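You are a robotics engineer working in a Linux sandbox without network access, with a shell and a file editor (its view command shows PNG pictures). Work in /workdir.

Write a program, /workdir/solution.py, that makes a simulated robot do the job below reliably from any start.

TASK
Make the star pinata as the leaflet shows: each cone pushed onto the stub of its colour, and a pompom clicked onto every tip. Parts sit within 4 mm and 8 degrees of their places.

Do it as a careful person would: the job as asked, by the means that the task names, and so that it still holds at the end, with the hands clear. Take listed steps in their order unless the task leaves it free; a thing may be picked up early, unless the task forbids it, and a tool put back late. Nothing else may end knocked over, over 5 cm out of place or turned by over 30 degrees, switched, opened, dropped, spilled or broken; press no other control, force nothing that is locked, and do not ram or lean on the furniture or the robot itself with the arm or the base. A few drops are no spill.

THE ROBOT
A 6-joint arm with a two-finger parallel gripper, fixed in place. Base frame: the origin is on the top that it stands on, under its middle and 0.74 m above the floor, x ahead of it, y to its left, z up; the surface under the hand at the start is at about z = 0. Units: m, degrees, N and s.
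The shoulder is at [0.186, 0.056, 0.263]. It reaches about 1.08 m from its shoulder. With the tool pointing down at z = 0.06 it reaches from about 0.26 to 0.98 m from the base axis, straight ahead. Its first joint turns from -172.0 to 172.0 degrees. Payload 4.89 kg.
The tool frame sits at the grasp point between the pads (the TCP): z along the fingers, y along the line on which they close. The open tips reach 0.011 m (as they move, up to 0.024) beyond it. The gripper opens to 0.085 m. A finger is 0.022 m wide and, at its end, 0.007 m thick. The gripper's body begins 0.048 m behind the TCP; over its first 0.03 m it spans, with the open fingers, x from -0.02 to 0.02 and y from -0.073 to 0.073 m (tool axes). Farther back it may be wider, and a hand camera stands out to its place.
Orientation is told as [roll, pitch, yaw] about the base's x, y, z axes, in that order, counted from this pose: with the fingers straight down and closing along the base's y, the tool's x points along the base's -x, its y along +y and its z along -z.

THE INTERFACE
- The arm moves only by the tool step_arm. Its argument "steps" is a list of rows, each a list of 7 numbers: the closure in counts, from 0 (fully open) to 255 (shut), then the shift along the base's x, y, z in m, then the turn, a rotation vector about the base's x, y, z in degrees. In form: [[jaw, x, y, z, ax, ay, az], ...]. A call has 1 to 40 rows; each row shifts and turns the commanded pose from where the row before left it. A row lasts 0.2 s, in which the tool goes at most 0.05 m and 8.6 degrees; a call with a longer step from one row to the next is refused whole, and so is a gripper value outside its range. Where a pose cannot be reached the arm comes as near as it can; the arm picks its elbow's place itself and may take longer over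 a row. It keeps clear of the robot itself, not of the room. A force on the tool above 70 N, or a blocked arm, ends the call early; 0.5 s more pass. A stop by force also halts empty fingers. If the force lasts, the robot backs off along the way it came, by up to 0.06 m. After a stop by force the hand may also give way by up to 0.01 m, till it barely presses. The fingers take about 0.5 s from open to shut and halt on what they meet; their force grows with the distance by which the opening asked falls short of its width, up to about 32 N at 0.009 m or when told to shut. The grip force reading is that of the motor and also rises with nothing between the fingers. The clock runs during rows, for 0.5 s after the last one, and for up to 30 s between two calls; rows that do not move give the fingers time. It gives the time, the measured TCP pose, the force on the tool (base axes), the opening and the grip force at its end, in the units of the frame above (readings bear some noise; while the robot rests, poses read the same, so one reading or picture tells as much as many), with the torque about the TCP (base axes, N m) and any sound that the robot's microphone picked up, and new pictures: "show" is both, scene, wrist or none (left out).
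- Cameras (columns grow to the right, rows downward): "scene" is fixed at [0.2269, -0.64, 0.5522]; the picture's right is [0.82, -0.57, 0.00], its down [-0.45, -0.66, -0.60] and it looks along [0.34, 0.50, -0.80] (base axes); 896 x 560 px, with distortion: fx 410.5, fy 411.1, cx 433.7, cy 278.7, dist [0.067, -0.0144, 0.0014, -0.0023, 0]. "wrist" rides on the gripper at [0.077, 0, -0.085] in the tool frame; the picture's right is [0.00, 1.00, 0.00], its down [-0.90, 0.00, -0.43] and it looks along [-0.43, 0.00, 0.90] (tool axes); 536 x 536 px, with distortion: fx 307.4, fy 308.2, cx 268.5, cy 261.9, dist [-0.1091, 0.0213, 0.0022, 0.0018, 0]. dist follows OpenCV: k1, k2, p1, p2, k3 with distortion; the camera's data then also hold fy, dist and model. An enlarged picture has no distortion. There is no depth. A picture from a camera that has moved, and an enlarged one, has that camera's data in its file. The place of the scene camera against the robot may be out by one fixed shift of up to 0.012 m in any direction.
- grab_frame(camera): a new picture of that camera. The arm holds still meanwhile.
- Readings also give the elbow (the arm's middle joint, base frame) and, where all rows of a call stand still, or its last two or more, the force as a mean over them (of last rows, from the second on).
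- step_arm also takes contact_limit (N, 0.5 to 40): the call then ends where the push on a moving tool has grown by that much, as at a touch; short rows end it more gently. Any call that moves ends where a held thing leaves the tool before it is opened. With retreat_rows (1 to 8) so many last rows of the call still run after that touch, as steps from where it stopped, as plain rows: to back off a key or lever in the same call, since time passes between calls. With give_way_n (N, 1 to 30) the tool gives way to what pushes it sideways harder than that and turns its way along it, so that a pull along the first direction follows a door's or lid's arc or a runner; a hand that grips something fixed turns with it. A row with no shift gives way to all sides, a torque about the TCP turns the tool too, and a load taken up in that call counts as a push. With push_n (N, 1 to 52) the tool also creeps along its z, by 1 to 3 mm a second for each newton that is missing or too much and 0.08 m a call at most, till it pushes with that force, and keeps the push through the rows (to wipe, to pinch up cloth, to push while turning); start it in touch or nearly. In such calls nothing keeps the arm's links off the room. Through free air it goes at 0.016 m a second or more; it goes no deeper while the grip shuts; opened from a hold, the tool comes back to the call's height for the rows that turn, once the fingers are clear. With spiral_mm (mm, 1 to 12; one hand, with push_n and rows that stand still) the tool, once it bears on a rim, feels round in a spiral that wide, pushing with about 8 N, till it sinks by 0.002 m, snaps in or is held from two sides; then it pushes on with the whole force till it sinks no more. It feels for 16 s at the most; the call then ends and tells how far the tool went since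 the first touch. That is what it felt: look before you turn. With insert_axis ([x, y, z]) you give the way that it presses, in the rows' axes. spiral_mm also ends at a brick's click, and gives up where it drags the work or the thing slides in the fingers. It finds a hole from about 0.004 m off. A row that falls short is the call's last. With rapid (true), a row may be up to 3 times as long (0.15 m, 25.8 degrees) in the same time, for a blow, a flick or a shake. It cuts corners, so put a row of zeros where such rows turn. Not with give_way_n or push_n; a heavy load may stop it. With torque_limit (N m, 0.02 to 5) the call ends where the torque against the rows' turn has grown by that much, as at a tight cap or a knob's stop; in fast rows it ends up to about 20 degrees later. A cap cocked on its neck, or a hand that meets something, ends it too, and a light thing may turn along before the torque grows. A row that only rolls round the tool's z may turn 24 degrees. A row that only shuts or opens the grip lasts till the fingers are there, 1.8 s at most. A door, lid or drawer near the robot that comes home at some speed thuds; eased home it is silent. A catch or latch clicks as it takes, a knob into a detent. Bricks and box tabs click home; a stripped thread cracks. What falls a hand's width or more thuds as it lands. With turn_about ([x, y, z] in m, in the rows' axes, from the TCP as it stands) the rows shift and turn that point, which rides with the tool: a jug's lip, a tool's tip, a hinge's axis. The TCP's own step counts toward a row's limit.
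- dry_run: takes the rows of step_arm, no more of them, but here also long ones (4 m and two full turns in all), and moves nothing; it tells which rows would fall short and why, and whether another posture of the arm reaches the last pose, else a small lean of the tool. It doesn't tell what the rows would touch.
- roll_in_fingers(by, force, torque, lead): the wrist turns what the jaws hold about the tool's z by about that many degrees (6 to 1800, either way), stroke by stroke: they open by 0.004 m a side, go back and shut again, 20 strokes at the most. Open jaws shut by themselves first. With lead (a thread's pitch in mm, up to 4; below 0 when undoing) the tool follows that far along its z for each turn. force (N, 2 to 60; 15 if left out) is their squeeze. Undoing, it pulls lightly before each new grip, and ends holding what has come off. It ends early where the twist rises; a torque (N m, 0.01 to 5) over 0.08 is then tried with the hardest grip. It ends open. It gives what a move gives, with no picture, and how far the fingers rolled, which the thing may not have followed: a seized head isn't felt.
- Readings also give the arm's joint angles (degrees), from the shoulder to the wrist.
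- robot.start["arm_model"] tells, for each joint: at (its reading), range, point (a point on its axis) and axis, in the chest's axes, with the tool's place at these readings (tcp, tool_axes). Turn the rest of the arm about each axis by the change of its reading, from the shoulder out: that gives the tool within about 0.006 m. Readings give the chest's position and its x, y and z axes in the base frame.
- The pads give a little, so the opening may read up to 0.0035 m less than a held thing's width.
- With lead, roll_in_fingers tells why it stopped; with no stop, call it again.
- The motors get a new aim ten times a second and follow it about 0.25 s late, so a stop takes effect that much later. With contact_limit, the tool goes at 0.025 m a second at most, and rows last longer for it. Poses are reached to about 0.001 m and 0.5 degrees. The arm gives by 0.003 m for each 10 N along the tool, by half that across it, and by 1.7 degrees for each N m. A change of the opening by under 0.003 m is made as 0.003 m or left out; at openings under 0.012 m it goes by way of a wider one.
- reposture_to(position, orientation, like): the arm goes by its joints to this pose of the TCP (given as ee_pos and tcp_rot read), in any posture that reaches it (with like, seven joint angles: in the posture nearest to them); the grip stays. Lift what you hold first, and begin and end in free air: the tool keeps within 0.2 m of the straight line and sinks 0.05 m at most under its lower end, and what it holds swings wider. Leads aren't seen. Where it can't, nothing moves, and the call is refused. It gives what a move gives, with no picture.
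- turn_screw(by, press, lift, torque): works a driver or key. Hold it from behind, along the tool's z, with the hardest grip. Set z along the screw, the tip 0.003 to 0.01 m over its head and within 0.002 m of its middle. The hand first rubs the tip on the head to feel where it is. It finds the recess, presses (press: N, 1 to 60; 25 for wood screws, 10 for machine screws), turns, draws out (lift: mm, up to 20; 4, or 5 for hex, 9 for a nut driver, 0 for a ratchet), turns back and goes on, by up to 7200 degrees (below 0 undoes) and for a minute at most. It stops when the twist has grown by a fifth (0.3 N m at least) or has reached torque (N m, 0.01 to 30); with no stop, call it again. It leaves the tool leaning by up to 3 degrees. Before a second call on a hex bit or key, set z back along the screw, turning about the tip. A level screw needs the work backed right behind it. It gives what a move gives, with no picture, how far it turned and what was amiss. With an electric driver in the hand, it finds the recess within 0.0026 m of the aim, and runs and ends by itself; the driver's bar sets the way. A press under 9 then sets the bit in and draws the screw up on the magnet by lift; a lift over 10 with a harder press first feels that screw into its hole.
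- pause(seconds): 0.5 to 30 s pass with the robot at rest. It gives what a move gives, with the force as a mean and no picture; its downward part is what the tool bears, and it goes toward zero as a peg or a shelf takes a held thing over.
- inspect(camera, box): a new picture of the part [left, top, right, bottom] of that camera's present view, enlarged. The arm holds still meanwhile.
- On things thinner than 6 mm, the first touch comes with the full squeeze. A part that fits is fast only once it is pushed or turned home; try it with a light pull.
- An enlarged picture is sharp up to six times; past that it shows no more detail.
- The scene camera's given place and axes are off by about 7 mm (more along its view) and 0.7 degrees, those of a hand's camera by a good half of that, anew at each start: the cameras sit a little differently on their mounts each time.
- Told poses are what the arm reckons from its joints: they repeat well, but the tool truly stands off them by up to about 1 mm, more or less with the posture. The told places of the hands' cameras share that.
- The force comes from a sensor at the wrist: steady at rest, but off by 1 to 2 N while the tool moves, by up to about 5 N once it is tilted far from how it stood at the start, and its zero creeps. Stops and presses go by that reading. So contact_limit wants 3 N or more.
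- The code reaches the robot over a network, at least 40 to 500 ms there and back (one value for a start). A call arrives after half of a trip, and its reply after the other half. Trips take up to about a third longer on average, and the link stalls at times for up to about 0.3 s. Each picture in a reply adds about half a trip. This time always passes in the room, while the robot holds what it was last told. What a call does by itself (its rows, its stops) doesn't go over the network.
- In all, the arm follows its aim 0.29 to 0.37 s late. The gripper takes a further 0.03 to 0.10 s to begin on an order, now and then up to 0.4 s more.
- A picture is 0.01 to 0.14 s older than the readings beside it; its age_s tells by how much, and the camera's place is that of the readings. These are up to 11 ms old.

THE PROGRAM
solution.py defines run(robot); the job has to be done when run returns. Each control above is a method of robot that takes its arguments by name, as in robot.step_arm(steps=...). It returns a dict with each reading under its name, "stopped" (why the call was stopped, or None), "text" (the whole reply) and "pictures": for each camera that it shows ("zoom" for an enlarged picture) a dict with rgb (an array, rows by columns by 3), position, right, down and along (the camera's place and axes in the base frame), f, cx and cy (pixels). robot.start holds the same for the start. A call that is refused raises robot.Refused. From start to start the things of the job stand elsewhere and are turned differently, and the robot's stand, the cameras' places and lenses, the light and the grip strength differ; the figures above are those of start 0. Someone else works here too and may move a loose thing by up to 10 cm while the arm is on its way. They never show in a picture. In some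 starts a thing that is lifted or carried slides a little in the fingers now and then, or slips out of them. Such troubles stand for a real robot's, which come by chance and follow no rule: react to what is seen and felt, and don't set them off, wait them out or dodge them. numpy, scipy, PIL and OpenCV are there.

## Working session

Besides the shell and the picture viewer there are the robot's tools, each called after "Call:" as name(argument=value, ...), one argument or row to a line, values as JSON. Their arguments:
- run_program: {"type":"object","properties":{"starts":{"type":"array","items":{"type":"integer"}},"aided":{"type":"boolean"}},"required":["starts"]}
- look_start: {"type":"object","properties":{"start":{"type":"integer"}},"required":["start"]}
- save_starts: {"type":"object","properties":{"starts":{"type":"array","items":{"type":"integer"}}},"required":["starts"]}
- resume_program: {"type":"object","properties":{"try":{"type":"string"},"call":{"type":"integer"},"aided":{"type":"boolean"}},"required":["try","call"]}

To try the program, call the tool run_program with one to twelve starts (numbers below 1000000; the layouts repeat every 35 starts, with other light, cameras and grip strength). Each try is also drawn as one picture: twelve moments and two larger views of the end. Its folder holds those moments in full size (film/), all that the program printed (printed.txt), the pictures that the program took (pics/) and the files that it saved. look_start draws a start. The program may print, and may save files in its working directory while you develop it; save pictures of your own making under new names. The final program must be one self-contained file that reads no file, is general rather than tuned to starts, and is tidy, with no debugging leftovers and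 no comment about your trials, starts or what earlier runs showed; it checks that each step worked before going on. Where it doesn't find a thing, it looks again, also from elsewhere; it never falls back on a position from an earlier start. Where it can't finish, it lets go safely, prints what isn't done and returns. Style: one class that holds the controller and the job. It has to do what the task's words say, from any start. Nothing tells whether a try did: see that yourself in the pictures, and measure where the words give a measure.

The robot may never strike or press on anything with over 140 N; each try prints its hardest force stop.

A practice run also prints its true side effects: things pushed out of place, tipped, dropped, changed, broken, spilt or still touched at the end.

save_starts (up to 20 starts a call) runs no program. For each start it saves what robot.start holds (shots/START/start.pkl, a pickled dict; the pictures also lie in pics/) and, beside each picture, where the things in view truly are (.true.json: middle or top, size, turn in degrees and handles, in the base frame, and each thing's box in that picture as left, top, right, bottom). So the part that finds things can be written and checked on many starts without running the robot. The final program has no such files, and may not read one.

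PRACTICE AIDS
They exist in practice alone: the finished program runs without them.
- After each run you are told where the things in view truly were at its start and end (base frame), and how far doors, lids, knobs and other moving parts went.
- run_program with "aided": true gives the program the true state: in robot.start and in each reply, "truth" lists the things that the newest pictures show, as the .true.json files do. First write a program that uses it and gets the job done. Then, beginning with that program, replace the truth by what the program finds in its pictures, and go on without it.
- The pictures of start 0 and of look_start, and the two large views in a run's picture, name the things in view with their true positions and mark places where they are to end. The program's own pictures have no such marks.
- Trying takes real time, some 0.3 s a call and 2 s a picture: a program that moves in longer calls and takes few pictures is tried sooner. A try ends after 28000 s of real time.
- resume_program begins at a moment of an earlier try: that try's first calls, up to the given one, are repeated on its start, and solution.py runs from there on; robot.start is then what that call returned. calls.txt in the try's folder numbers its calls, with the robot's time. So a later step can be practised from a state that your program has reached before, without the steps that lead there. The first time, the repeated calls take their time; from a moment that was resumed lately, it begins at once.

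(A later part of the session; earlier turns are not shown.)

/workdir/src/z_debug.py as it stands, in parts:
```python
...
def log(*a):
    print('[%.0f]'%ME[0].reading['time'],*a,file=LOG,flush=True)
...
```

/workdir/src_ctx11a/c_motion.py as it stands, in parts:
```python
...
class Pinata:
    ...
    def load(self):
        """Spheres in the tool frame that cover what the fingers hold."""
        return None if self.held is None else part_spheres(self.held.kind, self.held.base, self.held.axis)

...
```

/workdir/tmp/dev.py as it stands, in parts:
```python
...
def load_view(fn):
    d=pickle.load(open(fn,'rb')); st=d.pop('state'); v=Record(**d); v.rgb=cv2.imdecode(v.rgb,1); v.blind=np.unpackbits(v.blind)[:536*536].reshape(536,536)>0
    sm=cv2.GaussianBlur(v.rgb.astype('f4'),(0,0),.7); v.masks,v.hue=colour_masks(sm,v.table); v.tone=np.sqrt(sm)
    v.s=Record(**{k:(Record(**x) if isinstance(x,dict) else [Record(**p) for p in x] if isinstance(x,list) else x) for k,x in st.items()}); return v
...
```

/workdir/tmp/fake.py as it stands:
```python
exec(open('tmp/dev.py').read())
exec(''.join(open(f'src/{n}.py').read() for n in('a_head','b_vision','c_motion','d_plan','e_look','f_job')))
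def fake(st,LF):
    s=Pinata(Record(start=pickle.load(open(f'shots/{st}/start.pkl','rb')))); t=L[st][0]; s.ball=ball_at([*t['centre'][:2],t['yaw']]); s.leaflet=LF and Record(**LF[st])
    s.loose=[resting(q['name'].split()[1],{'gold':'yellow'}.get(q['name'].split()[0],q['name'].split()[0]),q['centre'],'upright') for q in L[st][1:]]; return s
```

```bash
cd /workdir; for s in 71 74 78 85 88 112; do echo == $s; grep -E "SETBACK|PROUD|STRUCK" runs/056_start$s/log.txt | cut -c1-70; done; for s in 73 84; do echo == $s; grep -E "refit|SETBACK|pick \(" runs/056_start$s/log.txt | tail -9 | cut -c1-110; done; cat runs/056_*/log.txt | grep landing | awk '{print $3}' | sort -n | uniq -c | tail -12 | tr '\n' ';'; grep -h -A1 "pick ('rosette'" runs/05[136]_*/log.txt runs/049*/log.txt | grep refit | awk '{print $7}' | sort -n | tr '\n' ' '
```

```text
== 71
[599] SETBACK the rosette is not where it was ['advance:2075', 'advanc
[1383] PROUD blue
== 74
[93] SETBACK the pictures of the ball disagree ['advance:2075', 'advan
== 78
[1278] SETBACK the pompom has slipped from the fingers ['travel:1146',
== 85
[812] SETBACK the ball is not where it was ['fetch:1959', 'g:2082', 'f
[1110] SETBACK the pompom is not where it was ['advance:1990', 'fetch:
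[1641] SETBACK the pompom has slipped from the fingers ['travel:1146',
[1655] SETBACK no pompom can be reached ['advance:2075', 'advance:1990
== 88
[1129] SETBACK the pompom is not where it was ['advance:1990', 'fetch:
== 112
[210] SETBACK there is no room for the hand ['relocate:1882', 'g:2082'
[337] SETBACK there is no spot to set the cone down ['<genexpr>:1904',
[1321] SETBACK the pompom is not where it was ['advance:1990', 'fetch:
[1525] SETBACK the pompom has not clicked ['advance:2075', 'advance:19
== 73
[840] SETBACK the rosette is not where it was ['advance:2075', 'advance:1990', 'fetch:1956', 'look_again:1607'
[859] SETBACK the rosette is not where it was ['advance:2075', 'advance:1990', 'fetch:1956', 'look_again:1607'
[890] SETBACK the rosette is not where it was ['advance:2075', 'advance:1990', 'fetch:1956', 'look_again:1607'
[903] SETBACK the rosette is not where it was ['advance:2075', 'advance:1990', 'fetch:1956', 'look_again:1607'
[925] SETBACK the rosette is not where it was ['advance:2075', 'advance:1990', 'fetch:1956', 'look_again:1607'
[966] SETBACK the rosette is not where it was ['advance:2075', 'advance:1990', 'fetch:1956', 'look_again:1607'
[993] SETBACK the rosette is not where it was ['advance:2075', 'advance:1990', 'fetch:1956', 'look_again:1607'
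[1012] SETBACK the rosette is not where it was ['advance:2075', 'advance:1990', 'fetch:1956', 'look_again:1607
[1036] SETBACK the rosette is not where it was ['advance:2075', 'advance:1990', 'fetch:1956', 'look_again:1607
== 84
[1205] SETBACK the rosette is not where it was ['advance:2075', 'advance:1990', 'fetch:1956', 'look_again:1607
[1222] SETBACK the rosette is not where it was ['advance:2075', 'advance:1990', 'fetch:1956', 'look_again:1607
[1253] SETBACK the rosette is not where it was ['advance:2075', 'advance:1990', 'fetch:1956', 'look_again:1607
[1358] pick ('cone', 'pink', 'upright', [198.7, -482.9], 34, ())
[1364]   refit 216 [0.2, 0.4] share 0.91 upright 0
[1462] SETBACK the rosette is not where it was ['advance:2075', 'advance:1990', 'fetch:1956', 'look_again:1607
[1494] SETBACK the rosette is not where it was ['advance:2075', 'advance:1990', 'fetch:1956', 'look_again:1607
[1536] SETBACK the rosette is not where it was ['advance:2075', 'advance:1990', 'fetch:1956', 'look_again:1607
[1560] SETBACK the rosette is not where it was ['advance:2075', 'advance:1990', 'fetch:1956', 'look_again:1607
     27 0.4;     25 0.5;     19 0.6;     25 0.7;     19 0.8;     15 0.9;      5 1.0;      9 1.1;      3 1.2;      4 1.3;      1 1.4;      1 1.7;0.38 0.40 0.40 0.42 0.45 0.47 0.52 0.52 0.54 0.55 0.56 0.57 0.58 0.58 0.58 0.59 0.59 0.60 0.60 0.60 0.60 0.60 0.61 0.61 0.62 0.62 0.62 0.62 0.62 0.62 0.63 0.64 0.64 0.66 0.67 0.72 0.73 0.76 
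```

```bash
cd /workdir && grep -vE "fit_piece|rings|landing|examine|----|refit" runs/056_start82/log.txt | sed -n '/heard snap/,$p' | cut -c1-150 | head -70
```

```text
[971] heard snap
[974] press_top -> snap
[979] look_at_ball -> (118, [517.8, -447.4], 104.5, 6)
[985] pick ('pompom', 'white', 'upright', [602.1, -216.1], 42, ('purple',))
[1002] pick -> (0.0237, 18.9)
[1002] fit ('pompom', 'purple')
[1041]   slide 11.1/11.0 True end(h,v) [-0.5, -2.6] 0(-0.2,-1.3):0.5(0.3,-0.9) 2(-1.0,-0.3):0.6(0.4,-1.4) 2(-0.9,-1.1):0.7(0.3,-1.2) 6(-0.0,-1.7):0.4(
[1050] look_at_ball -> (127, [517.9, -447.1], 104.5, 5)
[1050] click ('purple', 0.006)
[1061] heard snap
[1067] look_at_ball -> (129, [506.7, -457.9], 105.5, 5)
[1073] pick ('pompom', 'white', 'upright', [701.3, -257.2], 42, ('red',))
[1087] pick -> (0.0237, 17.9)
[1087] fit ('pompom', 'red')
[1098] SETBACK the ball is not where it was ['fetch:1959', 'g:2082', 'fit:1781', 'measure_seat:1729']
[1105] look_at_ball -> (137, [506.5, -457.1], 105.5, 4)
[1105] fit ('pompom', 'red')
[1115] SETBACK the ball is not where it was ['advance:1980', 'g:2082', 'fit:1781', 'measure_seat:1729']
[1123] look_at_ball -> (142, [506.6, -457.2], 105.5, 4)
[1123] fit ('pompom', 'red')
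[1134] SETBACK the ball is not where it was ['advance:1980', 'g:2082', 'fit:1781', 'measure_seat:1729']
[1144] CUT [-29.1  35.  119.2 123.7 120.2 -40.6] stopped in row 16: the force on the tool changed by as much as was asked; the commanded pose now lies
[1147] set_down -> [399.8, -185.8]
[1154] look_at_ball -> (147, [506.7, -458.0], 105.5, 5)
[1154] survey ([], (0.42, None))
[1158] survey -> (1, [])
[1163] pick ('pompom', 'white', 'upright', [357.9, -298.8], 42, ('red',))
[1180] pick -> (0.024, 17.8)
[1180] fit ('pompom', 'red')
[1190] SETBACK the ball is not where it was ['fetch:1959', 'g:2082', 'fit:1781', 'measure_seat:1729']
[1197] look_at_ball -> (156, [506.3, -457.4], 105.5, 4)
[1197] fit ('pompom', 'red')
[1208] SETBACK the ball is not where it was ['advance:1980', 'g:2082', 'fit:1781', 'measure_seat:1729']
[1216] look_at_ball -> (161, [506.4, -457.5], 105.5, 4)
[1216] fit ('pompom', 'red')
[1227] SETBACK the ball is not where it was ['advance:1980', 'g:2082', 'fit:1781', 'measure_seat:1729']
[1237] CUT [-38.7  35.5 133.3 158.5 131.1 -75. ] stopped in row 16: the force on the tool changed by as much as was asked; the commanded pose now lies
[1240] set_down -> [338.3, -269.9]
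[1247] look_at_ball -> (166, [506.8, -458.0], 105.5, 5)
[1247] survey ([], (0.42, None))
[1251] survey -> (1, [])
[1256] pick ('pompom', 'white', 'upright', [411.0, -353.3], 42, ('red',))
[1271] pick -> (0.0237, 18.1)
[1271] fit ('pompom', 'red')
[1284] SETBACK the ball is not where it was ['fetch:1959', 'g:2082', 'fit:1781', 'measure_seat:1729']
[1292] look_at_ball -> (175, [506.4, -457.6], 105.5, 4)
[1292] fit ('pompom', 'red')
[1303] SETBACK the ball is not where it was ['advance:1980', 'g:2082', 'fit:1781', 'measure_seat:1729']
[1310] look_at_ball -> (180, [506.7, -457.2], 105.5, 4)
[1310] fit ('pompom', 'red')
[1321] SETBACK the ball is not where it was ['advance:1980', 'g:2082', 'fit:1781', 'measure_seat:1729']
[1330] CUT [-85.9  37.7 108.5 105.3  80.7  10.5] stopped in row 16: the force on the tool changed by as much as was asked; the commanded pose now lies
[1334] set_down -> [261.1, -370.1]
[1340] look_at_ball -> (185, [506.6, -458.0], 105.4, 5)
[1340] survey ([], (0.42, None))
[1348] survey -> (1, [])
[1354] pick ('pompom', 'white', 'upright', [337.8, -270.6], 42, ('red',))
[1369] pick -> (0.024, 17.2)
[1369] fit ('pompom', 'red')
[1379] SETBACK the ball is not where it was ['fetch:1959', 'g:2082', 'fit:1781', 'measure_seat:1729']
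[1387] look_at_ball -> (194, [506.5, -457.9], 105.5, 4)
[1387] fit ('pompom', 'red')
[1399] SETBACK the ball is not where it was ['advance:1980', 'g:2082', 'fit:1781', 'measure_seat:1729']
[1406] look_at_ball -> (199, [506.8, -457.2], 105.5, 4)
[1406] fit ('pompom', 'red')
[1417] SETBACK the ball is not where it was ['advance:1980', 'g:2082', 'fit:1781', 'measure_seat:1729']
[1435] set_down -> [555.6, -241.0]
```

```bash
cd /workdir && cat tmp/sh2.py; python tmp/sh2.py 4 330 056_82 127 129 132r 134 135 137 142 147 && cp tmp/a.png tmp/b.png; sed -n '/fitted 6/,$p' runs/056_start73/log.txt | head -24 | cut -c1-120;  sed -n '/fitted 6/,$p' runs/056_start84/log.txt | head -14 | cut -c1-120
```

```text
import sys,glob; exec(open('/workdir/tmp/dev.py').read())
cols,size=int(sys.argv[1]),int(sys.argv[2]); ims=[]
for a in sys.argv[3:]:
    if '_' in a: run=a.replace('_','_start'); continue
    raw=a.endswith('r'); n=a.rstrip('r')
    f=[] if raw else glob.glob(f'/workdir/runs/{run}/v{int(n):03d}_*.jpg'); ims.append(cv2.imread(f[0]) if f else cv2.imdecode(pickle.load(open(f'/workdir/runs/{run}/v{int(n):03d}.pkl','rb'))['rgb'],1)[:,:,::-1].copy()); cv2.putText(ims[-1],run[9:]+':'+n,(5,25),0,.8,(0,255,255),2)
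sheet(ims,cols,size,'/workdir/tmp/a.png')
[739] ---- call 510 fitted 6 clicked 0
[746] look_at_ball -> (112, [673.1, -62.9], 28.2, 8)
[746] survey ([('rosette', 'yellow')], (0.42, None))
[761] survey -> (4, [])
[766] SETBACK the rosette is not where it was ['advance:2075', 'advance:1990', 'fetch:1956', 'look_again:1607']
[766] ---- call 530 fitted 6 clicked 0
[772] look_at_ball -> (119, [672.6, -62.5], 28.2, 8)
[772] survey ([('rosette', 'yellow')], (0.42, array([ 0.9094, -0.2187,  0.    ])))
[789] survey -> (4, [])
[793] SETBACK the rosette is not where it was ['advance:2075', 'advance:1990', 'fetch:1956', 'look_again:1607']
[793] ---- call 550 fitted 6 clicked 0
[798] look_at_ball -> (126, [672.6, -62.4], 28.2, 8)
[798] survey ([('rosette', 'yellow')], (0.42, array([ 0.9099, -0.22  ,  0.    ])))
[807] survey -> (2, [])
[810] SETBACK the rosette is not where it was ['advance:2075', 'advance:1990', 'fetch:1956', 'look_again:1607']
[810] ---- call 564 fitted 6 clicked 0
[816] look_at_ball -> (131, [672.8, -62.3], 28.2, 8)
[816] survey ([('rosette', 'yellow')], (0.42, array([ 0.9102, -0.2197,  0.    ])))
[836] survey -> (5, [])
[840] SETBACK the rosette is not where it was ['advance:2075', 'advance:1990', 'fetch:1956', 'look_again:1607']
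[840] ---- call 587 fitted 6 clicked 0
[846] look_at_ball -> (139, [672.5, -62.1], 28.2, 8)
[846] survey ([('rosette', 'yellow')], (0.42, array([ 0.9097, -0.2209,  0.    ])))
[854] survey -> (2, [])
[1021] ---- call 656 fitted 6 clicked 0
[1027] look_at_ball -> (147, [363.4, -561.0], 147.9, 8)
[1027] survey ([('rosette', 'yellow')], (0.42, None))
[1039] survey -> (3, [])
[1044] SETBACK the rosette is not where it was ['advance:2075', 'advance:1990', 'fetch:1956', 'look_again:1607']
[1044] ---- call 673 fitted 6 clicked 0
[1050] look_at_ball -> (153, [363.5, -561.0], 147.9, 8)
[1050] survey ([('rosette', 'yellow')], (0.42, array([ 0.5416, -0.7403,  0.    ])))
[1084] survey -> (8, [])
[1089] SETBACK the rosette is not where it was ['advance:2075', 'advance:1990', 'fetch:1956', 'look_again:1607']
[1089] ---- call 705 fitted 6 clicked 0
[1095] look_at_ball -> (164, [363.1, -560.9], 147.9, 8)
[1095] survey ([('rosette', 'yellow')], (0.42, array([ 0.5416, -0.7426,  0.    ])))
[1099] survey -> (1, [])
```

View /workdir/tmp/b.png

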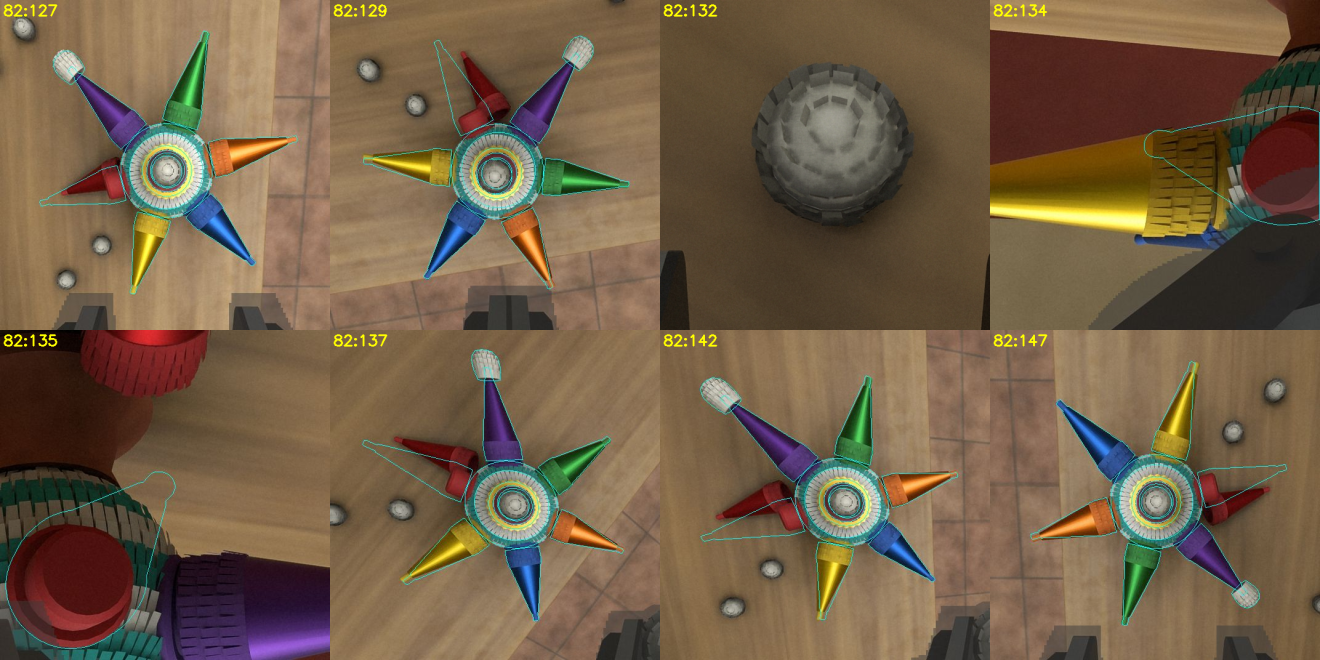

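```bash
cd /workdir && grep -vE "rings|landing|examine|----|refit" runs/056_start82/log.txt | sed -n '1,/heard snap/p' | grep -vE "fit_piece" | cut -c1-130 | tail -48 | awk '{print}' ; grep -A6 "fit ('cone', 'red')" runs/056_start82/log.txt | cut -c1-700
```

```text
[270] pick ('cone', 'green', 'upright', [694.7, -337.7], 52, ('green',))
[289] pick -> (0.039, 7.2)
[289] fit ('cone', 'green')
[337]   slide 20.3/20.0 True end(h,v) [1.5, 1.2] 6(0.1,0.4):0.1(1.0,1.6) 11(0.3,1.0):1.2(1.1,-0.0) 12(0.3,1.2):1.2(0.8,-0.3) 18(0.
[345] look_at_ball -> (51, [537.5, -445.8], 106.1, 13)
[350] pick ('cone', 'red', 'upright', [881.1, -511.8], 43, ('red',))
[373] pick -> (0.039, 4.5)
[373] fit ('cone', 'red')
[432]   slide 16.7/20.0 True end(h,v) [0.9, -3.2] 5(-0.6,-0.4):-0.2(0.6,-1.2) 5(0.1,-0.2):0.8(0.3,-1.2) 6(0.0,-1.1):2.8(0.6,-1.3) 
[433] heard thud
[442] look_at_ball -> (59, [538.2, -449.0], 105.4, 12)
[442] shift_ball (True, [538.2, -449.0], 105, 'to', [518.2, -449.0], 105, 17.8)
[466] look_at_ball -> (62, [517.4, -447.8], 105.1, 12)
[471] pick ('cone', 'yellow', 'upright', [427.9, -286.6], 52, ('yellow',))
[490] pick -> (0.039, 4.5)
[490] fit ('cone', 'yellow')
[536]   slide 20.3/20.0 True end(h,v) [-1.0, 0.6] 6(-0.0,-0.3):0.5(-0.9,0.4) 8(-0.3,0.3):1.1(0.9,0.5) 12(-0.4,-0.0):0.6(-0.6,0.9) 
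[545] look_at_ball -> (70, [517.5, -448.1], 104.8, 11)
[549] pick ('cone', 'orange', 'upright', [366.3, -478.8], 52, ('orange',))
[566] pick -> (0.039, 7.1)
[566] fit ('cone', 'orange')
[612]   slide 19.7/20.0 True end(h,v) [0.7, 1.7] 5(0.4,0.7):-0.8(0.1,1.1) 6(-0.1,0.5):-0.2(1.8,0.9) 7(0.5,1.4):0.5(-1.8,-0.2) 14(0
[620] look_at_ball -> (78, [518.0, -447.7], 105.0, 10)
[632] pick ('cone', 'blue', 'upright', [968.8, -394.1], 43, ('blue',))
[656] pick -> (0.0397, 7.1)
[656] fit ('cone', 'blue')
[702]   slide 21.1/20.0 True end(h,v) [-0.3, 1.0] 5(-0.7,-0.1):2.1(0.8,1.4) 6(-0.3,0.5):1.5(-0.0,1.5) 8(-0.4,0.6):0.2(1.7,3.2) 11(
[711] look_at_ball -> (86, [517.8, -447.2], 104.4, 9)
[716] pick ('rosette', 'yellow', 'upright', [337.7, -176.4], 0, ('pink',))
[730] pick -> (0.0547, 24.3)
[730] fit ('rosette', 'pink')
[740] SETBACK the ball is not where it was ['fetch:1959', 'g:2082', 'fit:1781', 'measure_seat:1729']
[745] look_at_ball -> (93, [518.2, -446.9], 104.4, 8)
[745] fit ('rosette', 'pink')
[795]   slide 28.6/29.0 True end(h,v) [-0.5, -0.2] 15(0.1,0.0):-0.1(-0.6,0.8) 18(-0.6,0.2):0.9(0.7,-1.2) 22(-0.6,-0.1):0.9(0.5,0.4
[803] look_at_ball -> (99, [517.8, -447.5], 104.4, 8)
[808] pick ('cone', 'pink', 'upright', [775.7, -421.6], 52, ('pink',))
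[822] pick -> (0.039, 5.5)
[822] fit ('cone', 'pink')
[866]   slide 20.1/20.0 True end(h,v) [0.3, -0.1] 3(0.5,0.9):0.3(1.0,0.3) 4(0.4,0.8):0.3(1.1,-0.0) 5(0.7,0.0):2.9(0.3,-0.4) 8(0.6,
[875] look_at_ball -> (107, [517.8, -447.4], 104.5, 7)
[881] pick ('pompom', 'white', 'upright', [262.0, -451.0], 42, ('pink',))
[894] pick -> (0.024, 17.7)
[894] fit ('pompom', 'pink')
[931]   slide 11.1/11.0 True end(h,v) [-0.1, -1.0] 13(-0.1,-0.9):3.2(-0.6,-0.1) 13(-0.1,-1.0):5.3(-0.5,0.0)
[940] look_at_ball -> (116, [517.7, -447.4], 104.5, 6)
[940] click ('pink', 0.006)
[971] heard snap
[373] fit ('cone', 'red')
[374]   fit_piece red [54] shift [-0.2, 1.0, 0.2] tilt 1.0 share 0.97
[386]   fit_piece red [55, 56] shift [0.3, 0.5, 0.4] tilt 0.3 share 0.90
[387]   fit_piece red [57] shift [-0.6, -0.7, 3.1] tilt 3.5 share 0.69
[432]   slide 16.7/20.0 True end(h,v) [0.9, -3.2] 5(-0.6,-0.4):-0.2(0.6,-1.2) 5(0.1,-0.2):0.8(0.3,-1.2) 6(0.0,-1.1):2.8(0.6,-1.3) 10(0.7,-1.9):2.5(1.6,-0.8) 10(0.2,-2.1):0.3(-0.4,-1.2) 11(0.9,-2.4):1.9(0.7,-0.3) 12(0.7,-2.0):2.6(-1.3,-0.0) 13(0.2,-2.1):1.7(1.3,-0.9) 15(0.5,-2.6):2.3(-1.8,-0.8) 16(0.6,-3.0):2.4(0.4,-0.6) 16(0.4,-3.1):1.4(1.1,-0.7) 16(0.3,-2.5):1.1(0.3,-0.0) 17(0.9,-3.9):0.9(0.6,-0.6) 18(0.4,-3.3):3.0(-1.0,-0.6) 19(1.1,-4.0):0.7(-0.8,-1.1) 20(0.9,-3.2):2.4(-1.1,-0.6)
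[433] heard thud
[435] ---- call 294 fitted 3 clicked 0
```

```bash
cd /workdir && sed -n '/^def colour_masks/,/^def /p;/^def patches/,/^def [a-z_]*(/p;/^def find_parts/,/^def [a-z_]*(/p;/^def gone/,/^def /p' src/b_vision.py; grep -n "^def " src/b_vision.py | cut -c1-60 | tr '\n' ' '
```

```text
def colour_masks(smooth, table):
    """Which pixels may show each colour, and their hues."""
    hue, saturation, value = cv2.split(cv2.cvtColor(smooth / table.astype(np.float32), cv2.COLOR_RGB2HSV))
    hue = (hue + 125) % 360 - 125
    masks = {colour: np.any([(hue >= h0) & (hue <= h1) & (saturation >= s0) & (saturation <= s1)
                             & (value >= v0) & (value <= v1) for (h0, h1), (s0, s1), (v0, v1) in ranges], 0)
             for colour, ranges in COLOURS.items()}
    masks["yellow"] |= smooth[..., :2].min(-1) > 245  # the gold foil glares
    return masks, hue


def hidden_by_hand(view, opening, margin):
def patches(view, mask, kind, colour, crowded):
    """The middles of the patches in a mask that have the size and the hue of a part.

    Where it may be crowded, a pompom may touch another or the leaflet: then each bulge of a large patch counts."""
    def size(pixel, area):
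        ray = rays(view, pixel)
        depth = view.eye[2] / max(-ray[2], 1e-3)
        near = depth < 1.0 and np.linalg.norm(view.eye + depth * ray - SHOULDER) < 1.25
        return near * area * (depth / view.f) ** 2 / np.linalg.norm(ray) / BLOB_AREA[kind]

    _, labels, stats, middles = cv2.connectedComponentsWithStats(mask)
    low, high = MIDDLE_HUE.get(colour, (-125, 235))
    for label, (x, y, w, h, area) in list(enumerate(stats))[1:]:
        if (0.3 < size(middles[label], area) < 2.6 and min(x, y) > 1 and max(x + w, y + h) < len(mask) - 1
                and low < np.median(view.hue[labels == label]) < high):
            yield middles[label]
        if crowded and kind == "pompom" and size(middles[label], area) > 1.8:
            room = cv2.distanceTransform((labels == label).astype(np.uint8), cv2.DIST_L2, 5)
            room = cv2.GaussianBlur(room, (0, 0), 1)
            peaks = np.argwhere((room > 3) & (room == cv2.dilate(room, np.ones((9, 9)))))
            yield from (np.array([x, y], float) for y, x in peaks if 0.6 < size((x, y), np.pi * room[y, x] ** 2) < 1.8)


def find_parts(view, kinds, others, crowded):
def find_parts(view, kinds, others, crowded):
    """The parts of the given (kind, colour) that stand or lie on the table in a picture."""
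    hidden = view.blind.copy()
    for solid in others:
        hidden |= grow(silhouette(view, solid), 2)
    found = []
    for kind, colour in kinds:
        mask = cv2.morphologyEx((view.masks[colour] & ~hidden).astype(np.uint8), cv2.MORPH_CLOSE, np.ones((3, 3)))
        for middle in patches(view, mask, kind, colour, crowded):
            best = None
            for posture in ("upright", "lying") if kind == "cone" else ("upright",):
                score, part = explain_blob(view, kind, colour, middle, hidden, [posture])
                if score > 0.3 and (best is None or best.score < 0.75):
                    part, share = refit([view], part, others, (0.01, 0.005, 0.003))
                    score, table, shown = likeness(view, part_piece(part), hidden)
                    part.score = (score + share) / 2 - 0.05 * (posture != "upright")
                    if (table > 0.3 and shown > 0.55 and part.score > (best.score if best else 0.6)
                            and (kind != "pompom" or stands_out(view, part, hidden))):
                        best = part
                if best and best.score >= 0.75:
                    break
            found += [best] if best else []
    return found


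def gone(view, part, hidden):
def gone(view, part, hidden):
    """Whether a picture shows the place of a part without the part."""
    score, _, shown = likeness(view, part_piece(part), hidden)
    return shown > 0.7 and score < 0.15 and np.linalg.norm(part.base - view.eye) < 0.8


def star_part(ball, kind, colour, sagging=True):
1:def lathe(profile, spacing=0.012): 10:def leaflet_sheet(reach): 37:def piece(shape, colour, origin, axes): 42:def project(view, points): 48:def rays(view, pixels): 53:def sample(image, pixels, outside=0): 60:def silhouette(view, solid): 71:def table_colour(rgb, blind, former): 79:def colour_masks(smooth, table): 90:def hidden_by_hand(view, opening, margin): 108:def grow(mask, pixels): 113:def distance_to(view, solid): 117:def match_outlines(view, pieces, reach): 157:def fit_outlines(scenes, start, spread, reaches): 192:def likeness(view, solid, hidden): 210:def part_piece(part, colour=True): 214:def resting(kind, colour, spot, posture, bearing=0.0): 224:def stood_up(part): 231:def refit(views, part, others, reaches): 241:def explain_blob(view, kind, colour, middle, hidden, pos 258:def stands_out(view, pompom, hidden): 264:def patches(view, mask, kind, colour, crowded): 287:def find_parts(view, kinds, others, crowded): 312:def gone(view, part, hidden): 318:def star_part(ball, kind, colour, sagging=True): 330:def stub_piece(ball, colour, ringed): 336:def ball_pieces(ball, fitted): 343:def plain(pieces): 348:def ball_at(x): 352:def refit_ball(views, ball, fitted, others, reaches): 358:def find_ball(view, fitted, others): 378:def leaflet_pieces(leaflet): 382:def find_leaflet(views, ball, others): 418:def remounted(view, mount): 425:def fit_mount(views, ball, others): 436:def displaced(solid, pivot, x): 443:def fit_piece(views, solid, pivot, others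, spread, reach 455:def edges_in(view, blur): 462:def centre_pompom(view, solid, reach): 488:def examine(view, pompom, others): 509:def kit_spheres(ball, fitted, loose, skip=None, slack=0. 525:def overhung(part, obstacles): 533:def stub_end(ball, stub): 538:def outwardness(ball, stub): 543:def places_between(ball, goal): 550:def carried(tcp, axes, ball, place): 556:def seat_of(ball, kind, stub): 567:def leaflet_distance(leaflet, points): 578:def swung_back(leaflet, done, twist): 589:def top_edge(leaflet): 
```

```bash
cd /workdir && python tmp/sh2.py 4 330 056_82 54 57 57r 59 056_73 116r 117r 056_84 150r 151r; sed -n '/^def likeness/,/^def part_piece/p;/^def explain_blob/,/^def stands_out/p;/^def table_colour/,/^def colour/p;/^def match_outlines/,/^def fit_outlines/p' src/b_vision.py; cat tmp/st.py; sed -n 1,40p tmp/dev.py | cut -c1-220
```

```text
def table_colour(rgb, blind, former):
    """The colour of the table in a picture, or the former one if the picture shows little of it."""
    pixels = rgb[::4, ::4][~blind[::4, ::4]].astype(float)
    ratio = pixels / former
    alike = (ratio.min(1) > 0.82 * ratio.max(1)) & (pixels[:, 1] > 35)
    return np.median(pixels[alike], 0) if alike.mean() > 0.2 else former


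def colour_masks(smooth, table):
def match_outlines(view, pieces, reach):
    """Seeks the outline of each coloured piece in the picture, at most reach (m) from where it should be.

    Yields the piece's index, points on it, their outward normals in the picture, how many pixels farther out
    the picture shows them (NaN if it does not) and the size of a pixel."""
    masks = [silhouette(view, solid) for solid in pieces]
    covered = view.blind.copy()
    for index in np.argsort([distance_to(view, solid) for solid in pieces]):
        solid, mask = pieces[index], masks[index]
        if solid.colour and mask.any():
            pixel = distance_to(view, solid) / view.f
            border = np.vstack(cv2.findContours(mask, cv2.RETR_LIST, cv2.CHAIN_APPROX_NONE)[0])[:, 0]
            border = border[::max(1, len(border) // 200)]
            soft = cv2.GaussianBlur(mask.astype(np.float32), (0, 0), 2.0)
            normals = -unit(np.stack([sample(soft, border + step) - sample(soft, border - step)
                                      for step in np.eye(2)], -1))
            alike = sum((other for k, other in enumerate(masks) if k != index and pieces[k].colour == solid.colour),
                        covered.astype(np.uint8))
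            depth = max(2.0, 0.0015 / pixel)
            seen = np.all([sample(alike, border + t * normals, 1) == 0 for t in (-depth, 0, depth)], 0)
            border, normals = border[seen], normals[seen]
            if len(border) > 3:
                span = max(reach / pixel, 1.5)
                step = max(0.5, span / 24)
                window, edge = int(max(2.0, 0.003 / pixel, span / 2) / step), int(max(1.0, 1.25 / step))
                t = np.arange(-int(span / step) - window, int(span / step) + window + 1) * step
                line = (border[:, None] + t[:, None] * normals[:, None]).astype(np.float32)
                total = np.cumsum(sample(view.masks[solid.colour], line), 1)
                tone = cv2.remap(view.tone, line, None, cv2.INTER_LINEAR, borderMode=cv2.BORDER_REPLICATE)
                k = np.arange(window, len(t) - window)
                gate = (2 * total[:, k] - total[:, k - window] - total[:, k + window]) / window
                contrast = np.linalg.norm(tone[:, k + edge] - tone[:, k - edge], axis=-1)
                best = np.argmax(gate * contrast * (1 - 0.3 * np.abs(t[k]) / span), 1)
                found = (gate[np.arange(len(best)), best] > 0.3) & (best > 0) & (best < len(k) - 1)
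                local = solid.rings.reshape(-1, 3)
                nearest = cKDTree(project(view, solid.origin + local @ solid.axes.T)).query(border)[1]
                yield index, local[nearest], normals, np.where(found, t[k][best], np.nan), pixel
        covered |= mask > 0


def fit_outlines(scenes, start, spread, reaches):
def likeness(view, solid, hidden):
    """How well a piece explains the picture: its colour within the outline less that just outside it,
    the share of the table just outside it, and the share of the piece that is in sight."""
    mask = silhouette(view, solid)
    band = int(max(3, 0.005 * view.f / distance_to(view, solid)))
    x, y, w, h = cv2.boundingRect(mask)
    if min(x, y) < 1 or x + w >= mask.shape[1] or y + h >= mask.shape[0] or not w:
        return 0.0, 0.0, 0.0
    window = np.s_[max(0, y - band):y + h + band, max(0, x - band):x + w + band]
    body, shown = mask[window] > 0, ~hidden[window]
    inside, around = body & shown, grow(body, band) & ~body & shown
    if not inside.any() or not around.any():
        return 0.0, 0.0, 0.0
    colour = view.masks[solid.colour][window]
    return (colour[inside].sum() / (inside.sum() + colour[around].sum()), view.masks["table"][window][around].mean(),
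            inside.sum() / body.sum())


def part_piece(part, colour=True):
def explain_blob(view, kind, colour, middle, hidden, postures):
    """The pose on the table in which a part best explains a blob round a pixel, and its likeness."""
    tried = []
    for posture in postures:
        for bearing in np.arange(0, 360, 20) if posture == "lying" else [0.0]:
            aim, part = middle, None
            for _ in range(2):
                ray = rays(view, aim)
                spot = view.eye - ray * (view.eye[2] - 0.015) / min(ray[2], -0.1)
                part = resting(kind, colour, spot, posture, bearing)
                moments = cv2.moments(silhouette(view, part_piece(part)), True)
                if moments["m00"]:
                    aim = aim + middle - np.array([moments["m10"], moments["m01"]]) / moments["m00"]
            tried.append((likeness(view, part_piece(part), hidden)[0], part))
    return max(tried, key=lambda entry: entry[0])


def stands_out(view, pompom, hidden):
exec(open('/workdir/tmp/fake.py').read())
def state(run,k=-1):
    f=sorted(glob.glob(f'/workdir/runs/{run}/s[0-9]*.pkl'))[k] if k<0 else f'/workdir/runs/{run}/s{k:04d}.pkl'; d=pickle.load(open(f,'rb'))
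    s=Pinata(Record(start=pickle.load(open('/workdir/shots/0/start.pkl','rb')))); vars(s).update(d); return s
def plot(s,fn='/workdir/tmp/a.png',W=700):
    im=np.full((W,W,3),255,np.uint8); P=lambda p:tuple(int(x) for x in (W/2-(p[1]-s.ball.centre[1])*W/1.2,W/2-(p[0]-s.ball.centre[0])*W/1.2))
    for x,y,z,r in s.obstacles()[1:]: cv2.circle(im,P((x,y)),int(r*W/1.2),(0,0,0) if z<.06 else (200,0,0),1)
    A=turn('z',s.leaflet.bearing); cv2.polylines(im,[np.array([P(s.leaflet.foot+A@q) for q in[(-.21,0,0),(.21,0,0),(.21,.19,0),(-.21,.19,0)]])],True,(0,0,255))
    cv2.circle(im,P(SHOULDER),int(.1*W/1.2),(0,150,0),2); cv2.polylines(im,[np.array([P(q) for q in cv2.convexHull(np.array(s.ground,'f4'))[:,0]])],True,(0,200,200))
    for p in s.loose: cv2.putText(im,p.colour[:3]+p.posture[0],P(p.spot),0,.45,(0,0,200))
    return im
import pickle,glob,sys,time,numpy as np,cv2
np.set_printoptions(suppress=True,precision=4,linewidth=170)
L=pickle.load(open('/workdir/tmp/layouts.pkl','rb'))
def proj(p,X):
    A=np.c_[p['right'],p['down'],p['along']]; d=(np.array(X,float).reshape(-1,3)-p['position'])@A
    K=np.array([[p['f'],0,p['cx']],[0,p.get('fy',p['f']),p['cy']],[0,0,1]])
    u=cv2.projectPoints(d,np.zeros(3),np.zeros(3),K,np.array(p.get('dist',[0]*5),float))[0][:,0]
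    u[(d[:,2]<0.01)|(np.abs(d[:,:2]).max(1)>1.2*d[:,2])]=-99; return u
def raw_view(p):
    rgb=p['rgb']; f=p['f']; c=np.array([p['cx'],p['cy']])
    if 'dist' in p:
        K=np.array([[p['f'],0,p['cx']],[0,p['fy'],p['cy']],[0,0,1]]); f=0.92*f; N=np.array([[f,0,c[0]],[0,f,c[1]],[0,0,1]])
        rgb=cv2.undistort(rgb,K,np.array(p['dist'],float),None,N)
    return Record(rgb=rgb,f=f,centre=c,eye=np.array(p['position']),axes=np.c_[p['right'],p['down'],p['along']])
def truth_pieces(T):
    out=[]
    for t in T:
        c=np.array(t['centre']); n=t['name'].split()
        if n[-1]=='ball':
            c[2]=BALL_HEIGHT; A=turn('z',t['yaw']); out+=[piece('sphere',None,c,A),piece('foot','foot',c,A),piece('top stub','pink stub',c,A)]+[piece('side stub',k+' stub',c,A@frame_along(direction(b,STUB_RISE))) for k,b
        elif len(n)>1: out.append(piece(n[1],n[0],c*[1,1,0],np.eye(3)))
    return out
def tool_of(r): return np.array(r['ee_pos']),Rotation.from_euler('xyz',r['tcp_rot'],degrees=True).as_matrix()@TOOL_DOWN
def balance(st): return TABLE_TINT*130
def full_view(p,r,bal=None,margin=None):
    v=raw_view(p); v.tool=tool_of(r); v.told=(v.eye,v.axes)
    v.blind=hidden_by_hand(v,r['gripper_width'],margin or (0.006 if 'dist' in p else 0.0015))|(v.rgb.max(-1)==0)*('dist' in p)
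    sm=cv2.GaussianBlur(v.rgb.astype('f4'),(0,0),.7); v.table=table_colour(v.rgb,v.blind,TABLE_TINT*130 if bal is None else bal); v.masks,v.hue=colour_masks(sm,v.table); v.tone=np.sqrt(sm); return v
def draw(v,pieces,k=1):
    im=cv2.resize(v.rgb[:,:,::-1],None,fx=k,fy=k,interpolation=cv2.INTER_CUBIC); w=Record(**vars(v)); w.rgb=im; w.f=v.f*k; w.centre=(v.centre+.5)*k-.5
    for s in pieces: cv2.drawContours(im,cv2.findContours(silhouette(w,s),cv2.RETR_LIST,cv2.CHAIN_APPROX_NONE)[0],-1,(255,255,0),1)
    return im
def load_view(fn):
    d=pickle.load(open(fn,'rb')); st=d.pop('state'); v=Record(**d); v.rgb=cv2.imdecode(v.rgb,1); v.blind=np.unpackbits(v.blind)[:536*536].reshape(536,536)>0
    sm=cv2.GaussianBlur(v.rgb.astype('f4'),(0,0),.7); v.masks,v.hue=colour_masks(sm,v.table); v.tone=np.sqrt(sm)
    v.s=Record(**{k:(Record(**x) if isinstance(x,dict) else [Record(**p) for p in x] if isinstance(x,list) else x) for k,x in st.items()}); return v
def sheet(ims,cols,size,fn='tmp/a.png'):
    ims=[cv2.resize(i,(size,size*i.shape[0]//i.shape[1]),interpolation=cv2.INTER_AREA) for i in ims]; ims+=[ims[0]*0]*(-len(ims)%cols)
    cv2.imwrite(fn,np.vstack([np.hstack(ims[k:k+cols]) for k in range(0,len(ims),cols)]))
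```

View /workdir/tmp/a.png

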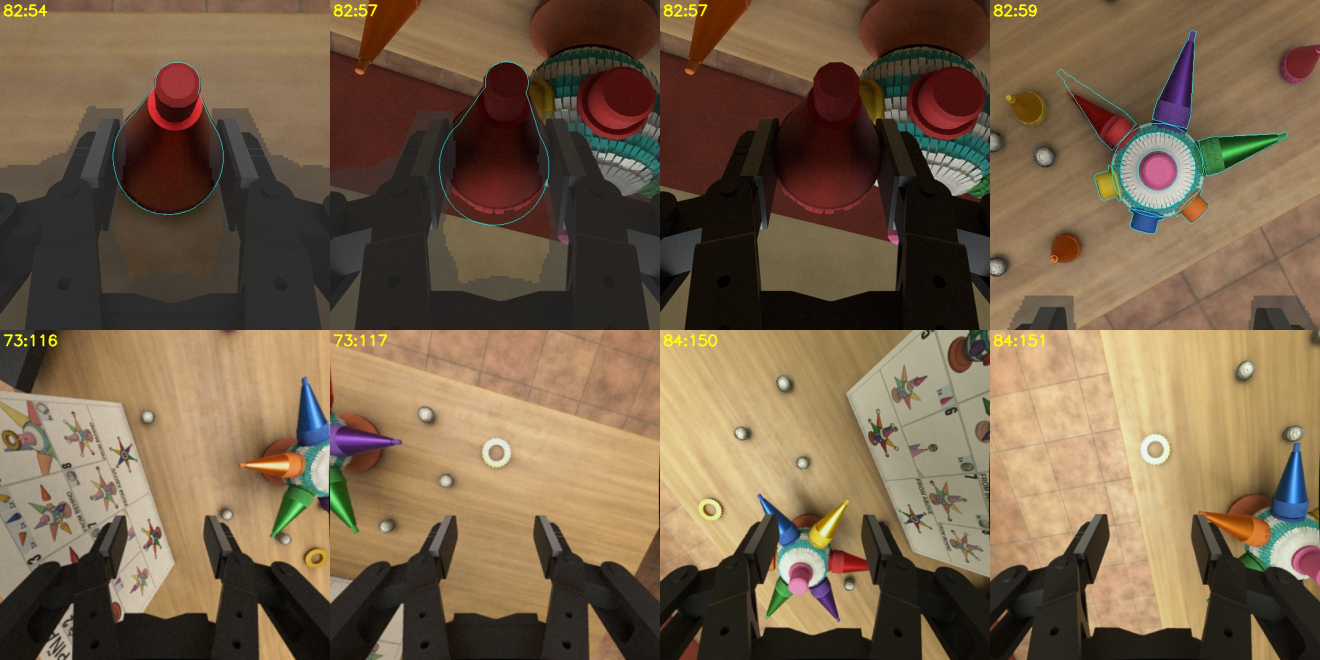

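```bash
cd /workdir
cat > tmp/t_glare.py <<'EOF'
exec(open('/workdir/tmp/fake.py').read())
for run,n,xy in (('056_start73',117,(272,199)),('056_start84',151,(268,194))):
    v=load_view(f'/workdir/runs/{run}/v{n}.pkl'); yy,xx=np.mgrid[:536,:536]; r=np.hypot(xx-xy[0],yy-xy[1]); ring=(r>14)&(r<20)
    print(run,'table',v.table,'ring',np.percentile(v.rgb[ring],[10,50,90],axis=0).tolist(),'max',v.rgb.reshape(-1,3).max(0))
    h,s,val=cv2.split(cv2.cvtColor((v.rgb/v.table).astype('f4'),cv2.COLOR_RGB2HSV)); print(' hsv',[np.percentile(x[ring],[10,50,90]).round(2).tolist() for x in(h,s,val)], 'yellow',v.masks['yellow'][ring].mean(),'white',v.masks['white'][ring].mean())
    print(' rel min RG',np.percentile((v.rgb/v.table)[...,:2].min(-1)[ring],[10,50,90]).round(2), 'table 99.9',np.percentile((v.rgb/v.table)[...,:2].min(-1)[v.masks['table']&~v.blind],[50,99,99.9]).round(2))
import re
for d in sorted(glob.glob('/workdir/runs/05[136]_*')+glob.glob('/workdir/runs/049_*')):
    fs=sorted(glob.glob(d+'/v*.pkl'))[5:60:9]; mx=[];tb=[]
    for f in fs:
        D=pickle.load(open(f,'rb')); im=cv2.imdecode(D['rgb'],1); mx.append(np.percentile(im.reshape(-1,3),99.98,axis=0)); tb.append(D['table'])
    print(d[-11:].replace('start',''),np.max(mx,0).astype(int),np.median(tb,0).astype(int),end=' | ')
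EOF
python tmp/t_glare.py
```

```text
056_start73 table [187. 146. 107.] ring [[219.0, 214.1, 184.3], [228.0, 230.0, 210.0], [232.0, 234.0, 225.0]] max [237 239 231]
 hsv [[205.79, 211.61, 215.39], [0.32, 0.38, 0.42], [1.72, 1.96, 2.1]] yellow 0.0 white 0.9984177215189873
 rel min RG [1.17 1.22 1.24] table 99.9 [0.99 1.19 1.21]
056_start84 table [212. 175. 128.] ring [[232.0, 237.0, 214.1], [235.0, 245.0, 234.0], [238.0, 247.0, 245.0]] max [245 251 255]
 hsv [[211.19, 215.81, 217.88], [0.34, 0.39, 0.42], [1.67, 1.83, 1.91]] yellow 0.0 white 1.0
 rel min RG [1.09 1.11 1.12] table 99.9 [0.99 1.11 1.13]
049_54 [255 254 234] [161 126  82] | 049_55 [255 255 255] [142 118  84] | 049_56 [240 236 213] [126 101  69] | 049_57 [245 237 210] [138 108  72] | 049_68 [255 255 208] [155 121  79] | 049_80 [255 255 231] [157 122  82] | 051_58 [255 242 211] [127  95  64] | 051_61 [255 255 240] [127 108  83] | 051_62 [255 255 255] [177 150 118] | 051_64 [255 255 255] [182 150 114] | 051_66 [255 254 249] [140 117  85] | 051_67 [247 234 211] [127 100  68] | 051_69 [255 254 228] [124 104  78] | 53_100 [255 255 239] [165 136  91] | 053_70 [255 255 234] [162 128  88] | 053_75 [255 255 229] [161 125  89] | 053_77 [245 247 228] [143 111  78] | 053_79 [255 255 252] [185 142  94] | 053_81 [217 206 206] [114  95  70] | 053_83 [237 237 218] [142 108  72] | 053_86 [255 255 240] [165 125  87] | 053_87 [255 252 239] [180 145 109] | 053_94 [255 250 235] [155 118  80] | 053_95 [249 238 215] [179 143 102] | 053_98 [239 241 222] [158 130  93] | 56_112 [255 255 244] [176 138  93] | 56_114 [250 231 212] [137 107  72] | 056_71 [255 255 255] [172 145 102] | 056_72 [234 229 209] [145 114  74] | 056_73 [241 241 239] [175 139  99] | 056_74 [238 223 207] [152 114  75] | 056_76 [255 255 255] [190 155 108] | 056_78 [255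 255 248] [182 146 103] | 056_82 [254 250 243] [147 118  90] | 056_84 [232 238 235] [171 143  96] | 056_85 [213 211 189] [124 101  74] | 056_88 [229 237 224] [130 106  74] | 
```

```bash
cd /workdir && cat > tmp/t_held.py <<'EOF'
import re,glob,numpy as np
rows=[]
for f in sorted(glob.glob('/workdir/runs/05[136]_*/log.txt')+glob.glob('/workdir/runs/049_*/log.txt')):
    T=open(f).read()
    for m in re.finditer(r"fit \('(cone|rosette)', '(\w+)'\)\n.*?\[(\d+)\] shift (\[.*?\]) tilt (\S+) share (\S+)\n.*?shift (\[.*?\]) tilt (\S+) share (\S+)\n.*?\[(\d+)\] shift (\[.*?\]) tilt (\S+) share (\S+)\n(.*)\n",T):
        g=m.groups(); sl=re.search(r"slide (\S+) (\w+) end\(h,v\) (\[.*?\])",g[13])
        rows.append((f[14:-8].replace('start',''),g[0],g[1],int(g[2]),float(g[5]),float(g[8]),int(g[9]),np.linalg.norm(eval(g[10])),float(g[11]),float(g[12]),sl and sl.groups()))
C=[r for r in rows if r[1]=='cone']; print(len(C),'first share',np.percentile([r[4] for r in C],[0,2,10,50]),'seat share',np.percentile([r[5] for r in C],[0,2,10,50]),'second',np.percentile([r[9] for r in C],[0,2,10,50]))
print('shift',np.percentile([r[7] for r in C],[50,90,98,100]).round(1),'tilt',np.percentile([r[8] for r in C],[50,90,98,100]))
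for r in C:
    if r[9]<.8 or r[7]>2 or r[8]>1.6 or r[4]<.8: print(r[0],r[2],'v',r[3],r[4],'v',r[6],'shift %.1f'%r[7],'tilt',r[8],'share',r[9],r[10])
C=[r for r in rows if r[1]!='cone']; print(len(C),'first share',np.percentile([r[4] for r in C],[0,10,50]),'seat',np.percentile([r[5] for r in C],[0,10,50]),'second',np.percentile([r[9] for r in C],[0,10,50]),'shift',np.percentile([r[7] for r in C],[50,90,100]).round(1))
EOF
python tmp/t_held.py
```

```text
257 first share [0.57   0.7748 0.91   0.99  ] seat share [0.69   0.7712 0.81   0.85  ] second [0.5    0.6024 0.836  0.98  ]
shift [0.8 1.6 2.1 4. ] tilt [0.3   0.5   2.176 3.6  ]
049_55 red v 42 0.99 v 45 shift 0.5 tilt 0.2 share 0.54 ('20.8/20.0', 'True', '[-0.2, 0.2]')
049_55 blue v 74 0.97 v 77 shift 0.5 tilt 0.4 share 0.6 ('19.8/20.0', 'True', '[0.7, 0.2]')
049_68 purple v 38 1.0 v 41 shift 2.8 tilt 1.0 share 0.76 ('19.6/20.0', 'True', '[-0.3, 1.1]')
049_68 green v 54 0.57 v 57 shift 0.7 tilt 0.3 share 0.79 ('20.1/20.0', 'True', '[-0.1, 0.4]')
049_68 blue v 78 0.99 v 81 shift 0.8 tilt 2.6 share 0.99 ('19.6/20.0', 'True', '[0.2, 0.9]')
051_61 red v 37 1.0 v 40 shift 1.7 tilt 0.7 share 0.67 ('19.9/20.0', 'True', '[0.3, -1.5]')
051_61 green v 45 0.77 v 48 shift 0.6 tilt 0.1 share 0.98 ('18.9/20.0', 'True', '[0.1, 0.6]')
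051_61 blue v 69 0.91 v 72 shift 1.1 tilt 0.4 share 0.5 ('20.6/20.0', 'True', '[0.1, -1.8]')
051_64 red v 33 1.0 v 36 shift 1.4 tilt 0.8 share 0.78 ('19.8/20.0', 'True', '[0.3, -0.1]')
051_66 red v 45 0.72 v 48 shift 1.5 tilt 0.5 share 0.84 ('20.2/20.0', 'True', '[-0.0, 0.2]')
053_100 red v 85 0.98 v 88 shift 0.3 tilt 0.4 share 0.6 ('19.8/20.0', 'True', '[-1.0, 0.0]')
053_100 yellow v 93 0.99 v 96 shift 1.5 tilt 3.0 share 0.96 ('19.9/20.0', 'True', '[1.1, 0.8]')
053_75 green v 46 0.81 v 49 shift 0.9 tilt 0.1 share 0.75 ('18.0/20.0', 'True', '[0.1, -0.1]')
053_75 yellow v 54 0.99 v 57 shift 0.4 tilt 2.2 share 1.0 ('20.8/20.0', 'True', '[-0.0, 0.9]')
053_75 pink v 91 0.87 v 94 shift 0.2 tilt 0.1 share 0.78 ('20.1/20.0', 'True', '[-1.1, 0.1]')
053_77 blue v 94 0.99 v 97 shift 1.9 tilt 2.5 share 1.0 ('20.5/20.0', 'True', '[-0.1, 0.6]')
053_83 red v 70 0.99 v 73 shift 1.5 tilt 1.0 share 0.69 ('20.1/20.0', 'True', '[0.6, -0.4]')
053_83 yellow v 78 1.0 v 81 shift 1.0 tilt 2.0 share 0.97 ('18.9/20.0', 'True', '[0.5, 1.1]')
053_86 purple v 46 1.0 v 49 shift 0.2 tilt 0.6 share 0.62 ('20.9/20.0', 'True', '[-0.0, -0.5]')
053_87 orange v 70 1.0 v 73 shift 2.1 tilt 0.6 share 0.94 ('20.3/20.0', 'True', '[1.7, 0.6]')
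053_95 red v 42 0.93 v 45 shift 2.4 tilt 2.0 share 0.99 ('20.0/20.0', 'True', '[-0.3, -0.1]')
053_95 purple v 50 0.82 v 53 shift 0.5 tilt 1.0 share 0.53 ('19.7/20.0', 'True', '[0.2, -0.6]')
053_95 orange v 74 0.99 v 77 shift 2.1 tilt 0.2 share 0.84 ('20.4/20.0', 'True', '[-0.2, 0.2]')
056_112 red v 102 0.91 v 105 shift 1.6 tilt 0.1 share 0.54 ('21.0/20.0', 'True', '[0.0, -0.5]')
056_112 blue v 135 0.67 v 138 shift 0.9 tilt 0.6 share 0.9 ('20.1/20.0', 'True', '[-0.4, 0.2]')
056_71 green v 37 0.94 v 40 shift 4.0 tilt 0.3 share 1.0 ('19.6/20.0', 'True', '[-0.8, 1.8]')
056_71 pink v 88 0.76 v 91 shift 1.0 tilt 0.3 share 0.94 ('20.2/20.0', 'True', '[-0.1, -0.4]')
056_74 purple v 55 0.63 v 58 shift 0.4 tilt 0.2 share 0.72 ('20.4/20.0', 'True', '[1.2, 1.0]')
056_76 orange v 78 0.99 v 81 shift 0.7 tilt 1.9 share 1.0 ('19.8/20.0', 'True', '[0.1, 1.4]')
056_82 red v 54 0.97 v 57 shift 3.2 tilt 3.5 share 0.69 ('16.7/20.0', 'True', '[0.9, -3.2]')
056_84 yellow v 142 0.99 v 145 shift 0.6 tilt 0.4 share 0.68 ('20.2/20.0', 'True', '[-0.1, 0.2]')
056_85 orange v 75 1.0 v 78 shift 0.1 tilt 0.5 share 0.73 ('19.9/20.0', 'True', '[-0.2, 0.5]')
056_88 purple v 42 0.94 v 45 shift 1.1 tilt 3.6 share 0.85 ('19.0/20.0', 'True', '[-0.0, 1.0]')
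35 first share [0.62 0.66 0.72] seat [0.51  0.774 0.83 ] second [0.48  0.644 0.75 ] shift [0.5 1.  2.1]
```

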